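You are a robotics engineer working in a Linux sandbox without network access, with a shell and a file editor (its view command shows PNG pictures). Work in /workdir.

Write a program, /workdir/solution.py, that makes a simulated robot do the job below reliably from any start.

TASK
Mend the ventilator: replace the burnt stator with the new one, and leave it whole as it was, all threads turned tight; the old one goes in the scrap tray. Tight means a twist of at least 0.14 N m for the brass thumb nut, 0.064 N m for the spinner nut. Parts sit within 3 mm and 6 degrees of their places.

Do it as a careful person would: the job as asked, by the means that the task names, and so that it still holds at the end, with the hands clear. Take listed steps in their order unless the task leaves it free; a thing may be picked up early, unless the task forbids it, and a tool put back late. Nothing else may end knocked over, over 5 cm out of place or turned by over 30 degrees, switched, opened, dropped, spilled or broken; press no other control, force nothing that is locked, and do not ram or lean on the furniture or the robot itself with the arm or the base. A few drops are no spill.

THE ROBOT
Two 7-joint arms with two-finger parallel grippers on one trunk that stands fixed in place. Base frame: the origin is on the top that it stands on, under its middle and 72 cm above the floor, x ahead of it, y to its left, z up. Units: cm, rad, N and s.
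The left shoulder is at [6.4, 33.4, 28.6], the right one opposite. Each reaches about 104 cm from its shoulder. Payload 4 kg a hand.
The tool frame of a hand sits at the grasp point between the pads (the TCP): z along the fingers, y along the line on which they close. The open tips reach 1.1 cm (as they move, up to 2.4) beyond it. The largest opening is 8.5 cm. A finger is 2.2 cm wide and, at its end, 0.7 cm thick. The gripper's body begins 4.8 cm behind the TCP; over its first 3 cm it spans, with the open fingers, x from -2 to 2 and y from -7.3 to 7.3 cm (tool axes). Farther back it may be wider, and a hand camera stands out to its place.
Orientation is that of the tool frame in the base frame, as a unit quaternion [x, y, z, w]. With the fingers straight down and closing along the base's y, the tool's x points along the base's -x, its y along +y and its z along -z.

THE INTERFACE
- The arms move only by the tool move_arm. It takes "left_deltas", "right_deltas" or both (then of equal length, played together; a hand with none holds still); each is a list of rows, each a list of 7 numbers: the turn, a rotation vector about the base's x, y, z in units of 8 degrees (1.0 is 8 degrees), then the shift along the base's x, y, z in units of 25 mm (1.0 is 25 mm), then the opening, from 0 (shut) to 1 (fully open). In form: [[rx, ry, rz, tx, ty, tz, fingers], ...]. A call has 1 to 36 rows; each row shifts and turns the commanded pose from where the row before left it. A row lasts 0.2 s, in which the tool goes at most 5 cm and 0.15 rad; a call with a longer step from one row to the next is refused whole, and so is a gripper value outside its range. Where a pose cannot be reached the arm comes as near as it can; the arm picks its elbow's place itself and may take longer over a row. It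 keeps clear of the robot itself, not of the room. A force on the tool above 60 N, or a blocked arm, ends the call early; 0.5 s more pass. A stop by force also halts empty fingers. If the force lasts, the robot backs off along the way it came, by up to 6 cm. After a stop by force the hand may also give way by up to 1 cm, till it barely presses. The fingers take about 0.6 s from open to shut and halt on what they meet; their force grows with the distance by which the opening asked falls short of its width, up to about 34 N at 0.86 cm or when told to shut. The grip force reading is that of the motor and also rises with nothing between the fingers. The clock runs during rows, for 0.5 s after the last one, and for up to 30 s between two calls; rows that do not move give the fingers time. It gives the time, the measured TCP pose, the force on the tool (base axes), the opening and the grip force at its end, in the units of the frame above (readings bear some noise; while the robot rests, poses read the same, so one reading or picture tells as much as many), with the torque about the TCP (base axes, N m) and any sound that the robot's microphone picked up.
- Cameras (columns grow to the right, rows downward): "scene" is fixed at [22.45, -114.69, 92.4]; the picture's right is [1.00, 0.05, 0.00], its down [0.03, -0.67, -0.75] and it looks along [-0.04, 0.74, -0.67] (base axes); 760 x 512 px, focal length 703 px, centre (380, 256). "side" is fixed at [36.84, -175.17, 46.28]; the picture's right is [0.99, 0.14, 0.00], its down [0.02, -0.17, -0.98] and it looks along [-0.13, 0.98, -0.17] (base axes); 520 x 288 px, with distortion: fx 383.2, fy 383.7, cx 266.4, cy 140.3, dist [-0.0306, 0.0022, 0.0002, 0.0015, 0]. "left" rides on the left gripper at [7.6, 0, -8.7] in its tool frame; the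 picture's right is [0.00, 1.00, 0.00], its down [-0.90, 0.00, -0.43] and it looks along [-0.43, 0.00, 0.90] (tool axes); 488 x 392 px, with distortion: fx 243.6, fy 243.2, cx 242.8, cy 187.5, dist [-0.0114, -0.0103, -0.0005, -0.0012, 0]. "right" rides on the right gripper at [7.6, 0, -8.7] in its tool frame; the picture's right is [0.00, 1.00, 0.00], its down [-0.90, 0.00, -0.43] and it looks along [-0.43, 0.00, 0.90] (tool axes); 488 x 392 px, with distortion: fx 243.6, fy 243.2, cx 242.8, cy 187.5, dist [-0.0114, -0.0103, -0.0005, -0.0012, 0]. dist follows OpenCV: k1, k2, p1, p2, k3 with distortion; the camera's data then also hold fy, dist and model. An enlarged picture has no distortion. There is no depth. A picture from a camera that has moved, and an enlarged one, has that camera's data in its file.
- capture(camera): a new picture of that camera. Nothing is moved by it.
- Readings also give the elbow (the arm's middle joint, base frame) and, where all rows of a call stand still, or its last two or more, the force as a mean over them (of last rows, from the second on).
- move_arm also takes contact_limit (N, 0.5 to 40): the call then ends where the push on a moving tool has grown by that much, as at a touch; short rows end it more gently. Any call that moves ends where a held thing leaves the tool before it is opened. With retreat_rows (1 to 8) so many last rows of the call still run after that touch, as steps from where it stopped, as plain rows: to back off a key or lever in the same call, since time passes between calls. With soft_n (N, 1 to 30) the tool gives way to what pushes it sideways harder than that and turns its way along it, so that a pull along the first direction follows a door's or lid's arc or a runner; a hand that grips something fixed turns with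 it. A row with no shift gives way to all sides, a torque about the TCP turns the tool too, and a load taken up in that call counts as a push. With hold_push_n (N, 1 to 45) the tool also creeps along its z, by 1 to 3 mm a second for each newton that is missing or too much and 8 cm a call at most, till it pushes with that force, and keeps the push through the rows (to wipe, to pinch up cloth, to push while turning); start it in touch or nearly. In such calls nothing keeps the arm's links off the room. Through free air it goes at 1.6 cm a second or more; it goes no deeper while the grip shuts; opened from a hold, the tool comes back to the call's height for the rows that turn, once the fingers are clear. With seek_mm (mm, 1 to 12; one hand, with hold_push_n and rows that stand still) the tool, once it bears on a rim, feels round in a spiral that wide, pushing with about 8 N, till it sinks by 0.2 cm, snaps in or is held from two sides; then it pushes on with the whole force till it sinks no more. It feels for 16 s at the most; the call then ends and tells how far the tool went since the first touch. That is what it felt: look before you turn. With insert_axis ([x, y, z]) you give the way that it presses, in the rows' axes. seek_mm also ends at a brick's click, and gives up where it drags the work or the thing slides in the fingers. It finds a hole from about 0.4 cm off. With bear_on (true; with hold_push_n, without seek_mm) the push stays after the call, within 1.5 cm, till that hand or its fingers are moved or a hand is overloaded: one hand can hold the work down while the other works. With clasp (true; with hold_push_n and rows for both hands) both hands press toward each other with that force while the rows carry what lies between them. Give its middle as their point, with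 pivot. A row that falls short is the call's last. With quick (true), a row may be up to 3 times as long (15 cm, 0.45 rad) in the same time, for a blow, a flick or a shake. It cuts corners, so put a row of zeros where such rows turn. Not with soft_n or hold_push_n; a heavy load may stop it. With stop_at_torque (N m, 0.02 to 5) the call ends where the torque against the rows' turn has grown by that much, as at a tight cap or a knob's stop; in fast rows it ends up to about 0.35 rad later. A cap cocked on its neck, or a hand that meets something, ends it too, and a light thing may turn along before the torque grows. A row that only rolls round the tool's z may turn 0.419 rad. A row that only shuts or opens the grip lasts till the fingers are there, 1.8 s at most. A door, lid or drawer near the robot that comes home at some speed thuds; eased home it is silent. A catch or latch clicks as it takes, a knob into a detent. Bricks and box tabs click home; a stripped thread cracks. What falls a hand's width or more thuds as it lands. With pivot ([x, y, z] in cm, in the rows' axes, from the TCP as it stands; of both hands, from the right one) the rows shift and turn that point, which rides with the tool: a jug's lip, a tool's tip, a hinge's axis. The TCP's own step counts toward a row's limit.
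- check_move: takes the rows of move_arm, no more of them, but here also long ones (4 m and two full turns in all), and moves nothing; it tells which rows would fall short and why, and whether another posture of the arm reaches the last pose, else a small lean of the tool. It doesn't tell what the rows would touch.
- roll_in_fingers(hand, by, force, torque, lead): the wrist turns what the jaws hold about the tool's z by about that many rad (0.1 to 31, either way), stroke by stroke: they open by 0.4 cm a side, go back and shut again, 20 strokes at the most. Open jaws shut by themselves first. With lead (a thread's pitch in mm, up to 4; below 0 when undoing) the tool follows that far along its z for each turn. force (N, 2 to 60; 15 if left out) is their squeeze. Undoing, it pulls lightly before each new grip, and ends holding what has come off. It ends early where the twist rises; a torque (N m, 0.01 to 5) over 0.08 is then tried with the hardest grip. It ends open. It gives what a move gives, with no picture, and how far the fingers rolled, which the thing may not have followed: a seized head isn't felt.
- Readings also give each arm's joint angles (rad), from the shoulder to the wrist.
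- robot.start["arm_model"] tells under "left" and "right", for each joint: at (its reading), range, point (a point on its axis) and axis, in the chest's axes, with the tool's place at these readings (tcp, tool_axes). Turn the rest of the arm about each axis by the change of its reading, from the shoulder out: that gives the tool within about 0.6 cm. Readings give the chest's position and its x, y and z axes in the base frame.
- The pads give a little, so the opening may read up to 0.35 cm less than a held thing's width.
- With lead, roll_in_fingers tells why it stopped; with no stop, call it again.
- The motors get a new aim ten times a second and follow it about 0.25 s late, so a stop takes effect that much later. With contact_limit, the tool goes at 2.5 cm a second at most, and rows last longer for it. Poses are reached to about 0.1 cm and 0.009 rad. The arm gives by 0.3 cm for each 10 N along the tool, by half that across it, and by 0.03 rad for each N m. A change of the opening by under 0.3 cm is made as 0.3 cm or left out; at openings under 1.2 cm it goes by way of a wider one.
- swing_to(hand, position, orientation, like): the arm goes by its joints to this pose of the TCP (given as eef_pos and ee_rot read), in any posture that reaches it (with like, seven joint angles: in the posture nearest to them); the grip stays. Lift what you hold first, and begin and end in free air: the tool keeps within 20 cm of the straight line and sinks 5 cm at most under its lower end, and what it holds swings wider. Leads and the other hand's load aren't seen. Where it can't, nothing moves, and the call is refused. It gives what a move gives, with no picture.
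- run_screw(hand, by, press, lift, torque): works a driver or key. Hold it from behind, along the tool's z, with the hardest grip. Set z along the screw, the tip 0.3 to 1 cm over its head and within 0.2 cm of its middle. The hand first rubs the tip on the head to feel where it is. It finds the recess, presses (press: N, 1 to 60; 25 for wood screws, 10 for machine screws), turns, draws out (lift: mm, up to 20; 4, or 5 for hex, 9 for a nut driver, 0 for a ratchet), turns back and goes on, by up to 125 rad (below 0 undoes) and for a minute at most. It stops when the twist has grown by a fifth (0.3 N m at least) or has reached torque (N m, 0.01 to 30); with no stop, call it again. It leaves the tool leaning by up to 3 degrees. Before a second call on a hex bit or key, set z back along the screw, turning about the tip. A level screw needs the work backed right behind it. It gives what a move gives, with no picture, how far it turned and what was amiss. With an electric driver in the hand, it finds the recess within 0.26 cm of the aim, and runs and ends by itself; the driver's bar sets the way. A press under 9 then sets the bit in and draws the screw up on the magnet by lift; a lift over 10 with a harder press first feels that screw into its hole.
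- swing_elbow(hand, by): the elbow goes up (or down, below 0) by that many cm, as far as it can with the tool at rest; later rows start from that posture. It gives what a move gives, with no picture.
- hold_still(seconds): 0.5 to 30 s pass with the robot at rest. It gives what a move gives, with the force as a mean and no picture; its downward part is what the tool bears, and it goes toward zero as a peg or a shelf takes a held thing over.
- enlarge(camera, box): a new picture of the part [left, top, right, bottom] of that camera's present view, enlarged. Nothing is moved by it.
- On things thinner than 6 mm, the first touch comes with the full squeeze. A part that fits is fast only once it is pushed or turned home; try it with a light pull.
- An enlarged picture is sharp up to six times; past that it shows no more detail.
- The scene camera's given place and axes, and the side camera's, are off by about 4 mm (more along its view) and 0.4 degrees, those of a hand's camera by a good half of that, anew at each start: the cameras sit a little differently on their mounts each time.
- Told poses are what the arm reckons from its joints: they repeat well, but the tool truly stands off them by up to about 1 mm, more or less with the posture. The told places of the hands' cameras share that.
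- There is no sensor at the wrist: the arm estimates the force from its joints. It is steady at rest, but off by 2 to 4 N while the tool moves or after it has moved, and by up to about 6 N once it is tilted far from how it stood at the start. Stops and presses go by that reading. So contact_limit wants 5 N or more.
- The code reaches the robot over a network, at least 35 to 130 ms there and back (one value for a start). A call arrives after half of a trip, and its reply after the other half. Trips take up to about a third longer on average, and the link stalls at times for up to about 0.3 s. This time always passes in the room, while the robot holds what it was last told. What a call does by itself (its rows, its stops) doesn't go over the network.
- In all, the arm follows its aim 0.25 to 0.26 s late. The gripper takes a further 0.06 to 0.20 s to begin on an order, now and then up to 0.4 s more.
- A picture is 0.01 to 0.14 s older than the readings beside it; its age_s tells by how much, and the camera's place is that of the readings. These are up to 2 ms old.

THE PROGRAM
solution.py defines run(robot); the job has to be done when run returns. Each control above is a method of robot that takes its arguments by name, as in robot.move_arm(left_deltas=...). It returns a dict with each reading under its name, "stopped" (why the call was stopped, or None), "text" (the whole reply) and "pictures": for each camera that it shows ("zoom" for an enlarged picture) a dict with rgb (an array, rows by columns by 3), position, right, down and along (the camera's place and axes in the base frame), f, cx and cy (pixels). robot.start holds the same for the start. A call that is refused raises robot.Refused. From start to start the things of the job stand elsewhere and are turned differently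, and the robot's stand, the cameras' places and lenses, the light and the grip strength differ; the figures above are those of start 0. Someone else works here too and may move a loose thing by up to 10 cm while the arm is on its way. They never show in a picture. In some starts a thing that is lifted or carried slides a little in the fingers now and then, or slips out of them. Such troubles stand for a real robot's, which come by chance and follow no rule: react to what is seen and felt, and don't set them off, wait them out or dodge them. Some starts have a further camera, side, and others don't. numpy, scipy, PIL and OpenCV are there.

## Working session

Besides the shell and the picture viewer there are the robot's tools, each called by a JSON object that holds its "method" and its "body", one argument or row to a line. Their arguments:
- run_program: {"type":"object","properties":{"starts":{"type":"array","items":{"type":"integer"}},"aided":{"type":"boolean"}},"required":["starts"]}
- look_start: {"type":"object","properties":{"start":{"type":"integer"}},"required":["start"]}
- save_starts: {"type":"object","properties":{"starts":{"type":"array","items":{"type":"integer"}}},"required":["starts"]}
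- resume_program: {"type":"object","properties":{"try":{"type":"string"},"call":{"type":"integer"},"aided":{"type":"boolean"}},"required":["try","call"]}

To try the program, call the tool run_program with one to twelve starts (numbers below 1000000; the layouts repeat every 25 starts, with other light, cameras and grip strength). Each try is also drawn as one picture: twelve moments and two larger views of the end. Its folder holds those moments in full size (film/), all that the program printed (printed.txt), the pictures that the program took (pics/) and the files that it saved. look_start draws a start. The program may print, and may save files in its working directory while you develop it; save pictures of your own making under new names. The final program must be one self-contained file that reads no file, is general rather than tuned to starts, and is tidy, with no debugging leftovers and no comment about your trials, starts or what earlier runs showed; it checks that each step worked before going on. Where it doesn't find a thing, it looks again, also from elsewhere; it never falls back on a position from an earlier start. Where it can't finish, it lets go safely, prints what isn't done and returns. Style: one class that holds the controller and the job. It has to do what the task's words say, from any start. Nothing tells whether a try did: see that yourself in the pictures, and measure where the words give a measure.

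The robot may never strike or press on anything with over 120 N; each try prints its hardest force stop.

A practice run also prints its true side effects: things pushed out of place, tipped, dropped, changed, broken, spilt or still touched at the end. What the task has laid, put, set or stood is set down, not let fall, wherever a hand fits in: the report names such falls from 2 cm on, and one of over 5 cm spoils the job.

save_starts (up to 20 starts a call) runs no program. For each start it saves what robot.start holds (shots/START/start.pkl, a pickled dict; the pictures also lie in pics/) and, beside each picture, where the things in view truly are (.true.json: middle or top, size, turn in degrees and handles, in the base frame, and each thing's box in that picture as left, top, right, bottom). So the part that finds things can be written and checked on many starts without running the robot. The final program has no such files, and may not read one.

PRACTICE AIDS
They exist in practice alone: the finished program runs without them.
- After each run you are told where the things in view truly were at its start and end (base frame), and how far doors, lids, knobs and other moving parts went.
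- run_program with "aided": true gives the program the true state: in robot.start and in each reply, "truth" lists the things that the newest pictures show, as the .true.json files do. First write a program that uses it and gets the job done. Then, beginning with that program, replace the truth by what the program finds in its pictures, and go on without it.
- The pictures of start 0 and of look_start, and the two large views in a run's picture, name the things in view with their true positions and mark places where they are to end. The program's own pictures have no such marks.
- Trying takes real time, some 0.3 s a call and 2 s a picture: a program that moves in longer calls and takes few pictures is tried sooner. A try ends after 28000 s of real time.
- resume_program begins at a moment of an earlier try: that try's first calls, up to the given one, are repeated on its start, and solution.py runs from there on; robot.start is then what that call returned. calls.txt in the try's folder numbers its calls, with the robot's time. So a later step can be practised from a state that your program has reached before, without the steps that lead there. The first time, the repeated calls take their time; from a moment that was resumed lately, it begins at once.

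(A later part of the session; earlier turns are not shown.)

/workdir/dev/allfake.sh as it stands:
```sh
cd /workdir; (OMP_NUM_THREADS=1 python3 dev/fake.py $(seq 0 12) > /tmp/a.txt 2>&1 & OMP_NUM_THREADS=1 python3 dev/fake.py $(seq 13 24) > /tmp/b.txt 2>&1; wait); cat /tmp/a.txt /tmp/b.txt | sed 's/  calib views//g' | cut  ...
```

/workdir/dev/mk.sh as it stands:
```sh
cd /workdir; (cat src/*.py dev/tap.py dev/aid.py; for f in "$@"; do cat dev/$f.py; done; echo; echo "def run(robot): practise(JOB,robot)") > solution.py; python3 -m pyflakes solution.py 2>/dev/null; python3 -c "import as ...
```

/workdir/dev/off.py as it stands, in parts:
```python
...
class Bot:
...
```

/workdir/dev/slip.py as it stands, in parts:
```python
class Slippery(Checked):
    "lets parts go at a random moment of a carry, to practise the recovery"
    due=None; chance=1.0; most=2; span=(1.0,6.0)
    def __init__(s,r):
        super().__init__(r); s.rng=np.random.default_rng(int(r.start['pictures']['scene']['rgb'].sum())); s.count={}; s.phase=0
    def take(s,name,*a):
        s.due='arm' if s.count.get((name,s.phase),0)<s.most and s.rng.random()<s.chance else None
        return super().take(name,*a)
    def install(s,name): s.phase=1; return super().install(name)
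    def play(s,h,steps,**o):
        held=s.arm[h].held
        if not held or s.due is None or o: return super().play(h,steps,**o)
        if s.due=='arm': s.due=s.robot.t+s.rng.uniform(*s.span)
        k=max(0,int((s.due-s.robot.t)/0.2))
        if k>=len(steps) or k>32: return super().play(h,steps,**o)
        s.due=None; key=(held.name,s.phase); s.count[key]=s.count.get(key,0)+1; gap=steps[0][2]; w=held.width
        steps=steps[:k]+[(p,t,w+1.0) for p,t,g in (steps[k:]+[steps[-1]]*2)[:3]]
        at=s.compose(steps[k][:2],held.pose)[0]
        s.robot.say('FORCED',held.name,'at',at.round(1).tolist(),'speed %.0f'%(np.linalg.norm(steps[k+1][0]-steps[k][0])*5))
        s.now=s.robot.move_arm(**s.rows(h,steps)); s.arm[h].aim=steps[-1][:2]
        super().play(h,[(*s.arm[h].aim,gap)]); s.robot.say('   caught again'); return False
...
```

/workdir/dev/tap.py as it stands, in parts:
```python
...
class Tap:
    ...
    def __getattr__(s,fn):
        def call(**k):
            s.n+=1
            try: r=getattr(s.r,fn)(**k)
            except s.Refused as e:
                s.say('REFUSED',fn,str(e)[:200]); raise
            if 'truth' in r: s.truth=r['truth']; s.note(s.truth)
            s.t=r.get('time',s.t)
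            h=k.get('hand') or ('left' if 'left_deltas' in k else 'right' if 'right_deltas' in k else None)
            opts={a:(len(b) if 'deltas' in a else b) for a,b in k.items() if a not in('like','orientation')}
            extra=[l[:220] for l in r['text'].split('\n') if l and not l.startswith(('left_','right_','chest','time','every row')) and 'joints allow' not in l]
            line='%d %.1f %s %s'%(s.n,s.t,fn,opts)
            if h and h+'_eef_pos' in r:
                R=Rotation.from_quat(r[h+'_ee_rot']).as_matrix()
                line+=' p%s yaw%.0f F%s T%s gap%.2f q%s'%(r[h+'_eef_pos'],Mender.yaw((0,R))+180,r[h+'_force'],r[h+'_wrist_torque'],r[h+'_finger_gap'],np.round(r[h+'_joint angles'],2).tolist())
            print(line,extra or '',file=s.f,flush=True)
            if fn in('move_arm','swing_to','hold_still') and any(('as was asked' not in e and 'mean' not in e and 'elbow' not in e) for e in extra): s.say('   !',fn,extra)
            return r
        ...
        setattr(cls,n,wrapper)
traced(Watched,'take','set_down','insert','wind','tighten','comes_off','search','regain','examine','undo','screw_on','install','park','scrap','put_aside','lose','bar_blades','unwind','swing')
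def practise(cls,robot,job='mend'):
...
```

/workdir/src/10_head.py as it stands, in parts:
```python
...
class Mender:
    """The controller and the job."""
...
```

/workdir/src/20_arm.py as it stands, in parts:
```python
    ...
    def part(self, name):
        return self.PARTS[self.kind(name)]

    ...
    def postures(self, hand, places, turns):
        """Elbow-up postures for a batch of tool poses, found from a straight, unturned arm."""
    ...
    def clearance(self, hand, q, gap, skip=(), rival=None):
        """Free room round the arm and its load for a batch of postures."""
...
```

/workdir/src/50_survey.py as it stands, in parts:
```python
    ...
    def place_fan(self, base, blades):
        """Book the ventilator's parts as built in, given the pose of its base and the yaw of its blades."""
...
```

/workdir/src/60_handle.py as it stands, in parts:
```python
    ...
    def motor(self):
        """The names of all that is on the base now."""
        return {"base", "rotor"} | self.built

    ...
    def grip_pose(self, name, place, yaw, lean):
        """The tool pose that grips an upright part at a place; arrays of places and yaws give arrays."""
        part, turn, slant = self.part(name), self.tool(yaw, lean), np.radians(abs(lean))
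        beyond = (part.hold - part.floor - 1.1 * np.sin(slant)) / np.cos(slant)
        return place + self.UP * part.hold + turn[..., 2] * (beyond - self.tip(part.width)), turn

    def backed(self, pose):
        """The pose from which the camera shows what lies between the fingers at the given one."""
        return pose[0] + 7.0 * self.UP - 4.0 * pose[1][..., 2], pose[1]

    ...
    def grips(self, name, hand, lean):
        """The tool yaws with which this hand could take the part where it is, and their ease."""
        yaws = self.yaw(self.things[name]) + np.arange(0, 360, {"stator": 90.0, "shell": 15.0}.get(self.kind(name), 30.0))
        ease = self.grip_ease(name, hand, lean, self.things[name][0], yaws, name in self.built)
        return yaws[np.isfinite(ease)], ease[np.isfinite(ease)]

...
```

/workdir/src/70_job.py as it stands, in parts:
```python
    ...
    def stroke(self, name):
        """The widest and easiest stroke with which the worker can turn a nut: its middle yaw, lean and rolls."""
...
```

```bash
cd /workdir/dev && sed -n 80,140p fake.py; cat off.py
```

```text
    def sight(s,v,n):
        if n=='tray': s.things[n]=(s.fan()+[1.5,29,0],np.eye(3))
        elif n not in s.things: t=s.T[n]; s.things[n]=(np.array(t['centre'])*[1,1,0],s.spin(t['yaw']))
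        return True
    def chart(s,v):
        c=s.things['base'][0]; X,Y=s.cells[...,0],s.cells[...,1]; s.columns=np.zeros((0,4)); s.bounds=np.array([max(-85,c[1]-65)-25,min(85,c[1]+65)+25]); s.front=c[0]+14
        s.bare=(X<c[0]+14)&((X>-9)|(np.abs(Y-c[1])>24))&(np.abs(Y-c[1])<65)&(s.distances(s.cells.reshape(-1,3)).reshape(X.shape)>1)
        s.columns=np.array([(x,y,1.8,h) for x,h in((-11,6),(-14,14),(-18,25)) for y in np.arange(c[1]-22,c[1]+22,2.5)])
    def inspect(s,h,n,pose=None): return True
    def inspect_held(s,h): return True
    def inspect_seat(s,h,n): return True
    def travel(s,h,goal,gap=None):
        try: return super().travel(h,goal,gap)
        except s.Blocked:
            s.takes.append('BLK8')
            if s.verbose:
                w=s.now[h+'_finger_gap'] if s.arm[h].held or gap is None else gap
                q,ok=s.postures(h,goal[0][None],goal[1][None])
                print('\n  NOWAY',h,s.arm[h].aim[0].round(1),round(s.hand_yaw(h)),'->',goal[0].round(1),round(s.yaw(goal)+180),s.joints(h).round(2),q.round(2),ok)
                if ok[0]: print(s.clearance(h,s.waypoints(h,goal),w).round(1))
                (c,r),(l,t)=s.body(h,q,w); rb=np.vstack([s.MAST,s.spheres(s.other(h))]); co=s.obstacles()
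                print('\n    goal: cols',s.above(c,r,co),'robot',s.apart(c,r,rb),'links',s.apart(l,t,rb),'mast',s.apart(l,t,s.MAST),'other q',s.joints(s.other(h)).round(2))
                if s.arm[h].held: print('     load',s.above(*s.load(h,q),co),s.apart(*s.load(h,q),rb))
            raise
    def stroke(s,n):
        k=super().stroke(n)
        if k.lean or np.ptp(k.rolls)<90: s.takes.append('8stroke(%d,%d,%d)'%(k.yaw,k.lean,np.ptp(k.rolls)))
        return k
    def take(s,n,h,lean,yaw):
        if s.verbose: print('\n  take',n,h,lean,round(yaw),s.things[n][0].round(1),end='')
        s.takes.append('%s:%s%s'%(n[:3]+n[-2:],h[0],lean or '')); return super().take(n,h,lean,yaw)
if __name__=='__main__':
    Dry.verbose='-v' in sys.argv
    for k in [int(a) for a in sys.argv[1:] if a!='-v']:
        t0=time.time(); b=Fake(k); m=Dry(b); b.bind(m); m.T=truth(k); m.takes=[]
        print(k,m.T['burnt stator']['centre'][:2],m.T.get('new stator',{}).get('centre'),end='')
        try: m.mend(); res='ok'
        except Exception as e:
            res='FAIL '+repr(e)
            if not isinstance(e,(RuntimeError,m.Blocked)) or Dry.verbose: traceback.print_exc()
        print(' ->',res,'t',round(b.t),'calls',b.calls,'swings',b.swings,'short',b.short,'elbows',b.elbows,'cpu',round(time.time()-t0),'takes',len(m.takes),' '.join(t for t in m.takes if 'or:' in t or '8' in t),flush=True)
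"offline access to the program's class"
import glob,json,pickle,types,numpy as np,cv2,sys,os
from PIL import Image
src=''.join(open(f).read() for f in sorted(glob.glob('/workdir/src/*.py')))
mod=types.ModuleType('sol'); exec(compile(src,'sol','exec'),mod.__dict__); Mender=mod.Mender
class Bot:
    class Refused(Exception): pass
    def __init__(s,k): s.start=pickle.load(open('/workdir/shots/%d/start.pkl'%k,'rb'))
def load(f):
    p=json.load(open(f[:-4]+'.json')); p={k:(np.array(v) if isinstance(v,list) else v) for k,v in p.items()}; p['rgb']=np.array(Image.open(f).convert('RGB')); return p
def truth(k):
    out={}
    for f in glob.glob('/workdir/shots/%d/pics/*.true.json'%k):
        for t in json.load(open(f))['things']: out[t['name']]=t
    return out
def show(ims,cols=3,out='/workdir/pics/m.png'):
    ims=[np.repeat(i[...,None],3,2) if i.ndim==2 else i for i in ims]
    H=max(i.shape[0] for i in ims);W=max(i.shape[1] for i in ims)
    M=np.zeros((H*((len(ims)+cols-1)//cols),W*min(cols,len(ims)),3),np.uint8)
    for k,i in enumerate(ims): M[H*(k//cols):H*(k//cols)+i.shape[0],W*(k%cols):W*(k%cols)+i.shape[1]]=i
    cv2.imwrite(out,M[...,::-1])
```

```bash
cd /workdir/dev && cat > t25.py <<'E'
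from off import *
import time
for fan in ((19.2,-25),(14.2,-10),(19.2,-15),(9.2,-15),(19.2,25)):
    m=Mender(Bot(0)); f=np.r_[fan,0.]; m.place_fan((f,np.eye(3)),0.)
    m.helper,m.worker=sorted(m.HANDS,key=lambda hand: np.linalg.norm(m.arm[hand].points[0]-f))
    for n in ('spinner','first nut','second nut'):
        t=time.time(); k=m.stroke(n); dt=time.time()-t
        P=m.grip_pose(n,m.things[n][0],k.yaw,k.lean); B=m.backed(P)
        q=m.postures(m.worker,np.array([P[0],B[0]]),np.array([P[1],B[1]]))[0]
        room=m.clearance(m.worker,q,3.6,m.motor(),m.arm[m.helper].resting)
        out=[]
        if n!='spinner':
            for lean in m.part(n).leans:
                y,e=m.grips(n,m.worker,lean); out.append((lean,[(round(a),round(b,1)) for a,b in zip(y,e.tolist())]))
        print(fan,n,round(k.yaw),k.lean,np.ptp(k.rolls),room.round(1),'%.1fs'%dt,out)
E
python3 t25.py
```

```text
(19.2, -25) spinner 336 0 120.0 [3.9 3.4] 0.2s []
(19.2, -25) first nut -45 0 96.0 [4.9 4.3] 0.1s [(0, [(-45, -0.1), (135, -0.4)]), (6, [(-45, -0.8), (135, -0.4)]), (-6, [(-45, -0.1), (135, -1.1)])]
(19.2, -25) second nut -45 0 96.0 [3.2 2.7] 0.1s [(0, [(-225, -0.9), (-45, -0.6)]), (6, [(-225, -0.7), (-45, -0.6)]), (-6, [(-225, -0.9), (-45, -0.5)])]
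(14.2, -10) spinner 282 0 120.0 [ 8.  10.5] 0.1s []
(14.2, -10) first nut -45 0 96.0 [ 9.7 10.8] 0.1s [(0, [(-45, -0.1), (135, -0.4)]), (6, [(-45, -0.1), (135, -0.4)]), (-6, [(-45, -0.1), (135, -0.4)])]
(14.2, -10) second nut -45 0 96.0 [3.7 9.1] 0.1s [(0, [(-225, -0.4), (-45, -0.1)]), (6, [(-225, -1.8), (-45, -0.1)]), (-6, [(-225, -0.4), (-45, -0.4)])]
(19.2, -15) spinner 288 0 120.0 [9.1 8.6] 0.1s []
(19.2, -15) first nut -45 0 96.0 [9.7 9.6] 0.1s [(0, [(-45, -0.1), (135, -0.4)]), (6, [(-45, -0.1), (135, -0.4)]), (-6, [(-45, -0.1), (135, -0.4)])]
(19.2, -15) second nut -45 0 96.0 [ 9.7 11.2] 0.1s [(0, [(-225, -0.4), (-45, -0.1)]), (6, [(-225, -0.4), (-45, -0.1)]), (-6, [(-225, -0.4), (-45, -0.1)])]
(9.2, -15) spinner 276 0 120.0 [3.2 3.5] 0.1s []
(9.2, -15) first nut -45 0 96.0 [4.6 4.3] 0.1s [(0, [(-45, -0.1), (135, -0.4)]), (6, [(-45, -0.1), (135, -0.4)]), (-6, [(-45, -0.1), (135, -0.4)])]
(9.2, -15) second nut -45 0 96.0 [4.4 7.6] 0.1s [(0, [(-225, -1.4), (-45, -0.1)]), (6, [(-225, -2.6), (-45, -0.1)]), (-6, [(-225, -0.4), (-45, -0.1)])]
(19.2, 25) spinner 24 0 120.0 [3.9 3.4] 0.1s []
(19.2, 25) first nut 135 0 96.0 [4.6 3.9] 0.1s [(0, [(-45, -0.3), (135, -0.2)]), (6, [(-45, -0.3), (135, -0.6)]), (-6, [(-45, -0.3), (135, -0.2)])]
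(19.2, 25) second nut -45 6 84.0 [2.  1.4] 0.1s [(0, []), (6, [(-45, -1.9)]), (-6, [])]
```

```bash
cd /workdir/dev && sed -i 's/chance=1.0; most=2; span=(1.0,6.0)/chance=0.4; most=1; span=(0.5,7.0)/' slip.py && python3 - <<'E'
s=open('tap.py').read()
s=s.replace("('left_','right_','chest','time','every row')","('left_','right_','chest','time','every row','head pan')")
s=s.replace("'unwind','swing')","'unwind','swing','withdraw')")
open('tap.py','w').write(s)
E
python3 lint.py; timeout 560 sh allfake.sh | cut -c1-200
```

```text
undefined set()
unused set()
longest 135 lines 1825
0 [19.2, -25.0] [6.7, -45.2, 2.2] right 7; left 11; -> ok t 1088 calls 618 swings 8 short 0 elbows 28 cpu 12 takes 14 imper:l-18 buror:r-60 newor:r-60 imper:l-18
1 [14.2, -10.0] [5.0, -21.4, 2.2] right 7; left 11; -> ok t 1079 calls 607 swings 8 short 0 elbows 29 cpu 10 takes 14 buror:r-60 newor:r-47
2 [19.2, -15.0] [17.6, -30.2, 2.2] right 7; left 11; -> ok t 1133 calls 643 swings 10 short 0 elbows 32 cpu 12 takes 14 buror:r-60 newor:r-60
3 [19.2, 25.0] [1.8, 12.5, 2.2] left 7; right 11; -> ok t 1198 calls 659 swings 9 short 0 elbows 39 cpu 10 takes 17 8stroke(-45,6,84) buror:l-60 newor:r newor:l-60 8stroke(-45,6,84)
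4 [14.2, -10.0] [-2.8, -12.8, 2.2] right 7; left 11; -> ok t 1089 calls 615 swings 8 short 0 elbows 29 cpu 10 takes 14 buror:r-60 newor:l-60
5 [19.2, -25.0] [18.1, -44.1, 2.2] right 7; left 11; -> ok t 1139 calls 632 swings 8 short 0 elbows 35 cpu 12 takes 14 imper:l-18 buror:r-60 newor:r-60 imper:l-18
6 [19.2, 25.0] [17.4, 8.5, 2.2] left 7; right 11; -> ok t 1152 calls 618 swings 8 short 0 elbows 35 cpu 9 takes 16 8stroke(-45,6,84) buror:l-60 newor:l-60 8stroke(-45,6,84)
7 [14.2, -10.0] [2.8, -21.0, 2.2] right 7; left 11; -> ok t 1054 calls 603 swings 6 short 0 elbows 23 cpu 10 takes 14 buror:r-60 newor:l-47
8 [14.2, -10.0] [18.9, -30.2, 2.2] right 7; left 11; -> ok t 1190 calls 661 swings 12 short 0 elbows 34 cpu 13 takes 14 buror:r-60 newor:r-60
9 [9.2, -15.0] [-6.2, -40.8, 2.2] right 7; left 11; -> ok t 1097 calls 624 swings 7 short 0 elbows 27 cpu 14 takes 14 imper:l-18 buror:r-60 newor:r-60 imper:l-18
10 [19.2, -15.0] [10.3, -43.9, 2.2] right 7; left 11; -> ok t 1135 calls 648 swings 9 short 0 elbows 29 cpu 12 takes 14 buror:r-60 newor:r-60
11 [19.2, -15.0] [19.1, -34.1, 2.2] right 7; left 11; -> ok t 1141 calls 644 swings 8 short 0 elbows 32 cpu 12 takes 14 buror:r-60 newor:r-60
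12 [19.2, -25.0] [21.3, -54.1, 2.2] right 7; left 11; -> ok t 1127 calls 630 swings 7 short 0 elbows 34 cpu 12 takes 14 imper:l-18 buror:r-60 newor:r-60 imper:l-18
13 [19.2, -15.0] [16.9, -41.5, 2.2] right 7; left 11; -> ok t 1151 calls 668 swings 11 short 0 elbows 35 cpu 12 takes 14 buror:r-60 newor:r-60
14 [19.2, -25.0] [12.4, -45.9, 2.2] right 7; left 11; -> ok t 1121 calls 623 swings 7 short 0 elbows 32 cpu 12 takes 14 imper:l-18 buror:r-60 newor:r-60 imper:l-18
15 [19.2, -15.0] [18.3, -35.2, 2.2] right 7; left 11; -> ok t 1149 calls 646 swings 9 short 0 elbows 33 cpu 12 takes 14 buror:r-60 newor:r-60
16 [14.2, -10.0] [22.6, -39.3, 2.2] right 7; left 11; -> ok t 1153 calls 655 swings 10 short 0 elbows 31 cpu 12 takes 14 buror:r-60 newor:r-60
17 [19.2, -25.0] [23.2, -63.0, 2.2] right 7; left 11; -> ok t 1117 calls 623 swings 7 short 0 elbows 35 cpu 12 takes 14 imper:l-18 buror:r-60 newor:r-60 imper:l-18
18 [19.2, -25.0] [25.1, -40.3, 2.2] right 7; left 11; -> ok t 1115 calls 627 swings 8 short 0 elbows 33 cpu 12 takes 14 imper:l-18 buror:r-60 newor:r-60 imper:l-18
19 [19.2, 25.0] [0.5, 16.2, 2.2] left 7; right 11; -> ok t 1199 calls 655 swings 8 short 0 elbows 44 cpu 10 takes 17 8stroke(-45,6,84) buror:l-60 newor:r newor:l-47 8stroke(-45,6,84)
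20 [19.2, -25.0] [22.1, -51.2, 2.2] right 7; left 11; -> ok t 1138 calls 636 swings 8 short 0 elbows 35 cpu 12 takes 14 imper:l-18 buror:r-60 newor:r-60 imper:l-18
21 [19.2, -15.0] [26.6, -29.2, 2.2] right 7; left 11; -> ok t 1141 calls 647 swings 10 short 0 elbows 34 cpu 12 takes 14 buror:r-60 newor:r-60
22 [19.2, -25.0] [19.5, -46.5, 2.2] right 7; left 11; -> ok t 1127 calls 631 swings 8 short 0 elbows 32 cpu 12 takes 14 imper:l-18 buror:r-60 newor:r-60 imper:l-18
23 [14.2, -10.0] [21.7, -28.2, 2.2] right 7; left 11; -> ok t 1161 calls 655 swings 11 short 0 elbows 32 cpu 12 takes 14 buror:r-60 newor:r-60
24 [19.2, 25.0] [4.3, 10.7, 2.2] left 7; right 11; -> ok t 1220 calls 655 swings 8 short 0 elbows 42 cpu 13 takes 17 8stroke(-45,6,84) buror:l-60 newor:r20 newor:l-60 8stroke(-45,6,84)
```

```bash
cd /workdir/dev && rm -rf src_bak4 && cp -r ../src src_bak4 && sh mk.sh slip
```

```text
(no output)
```

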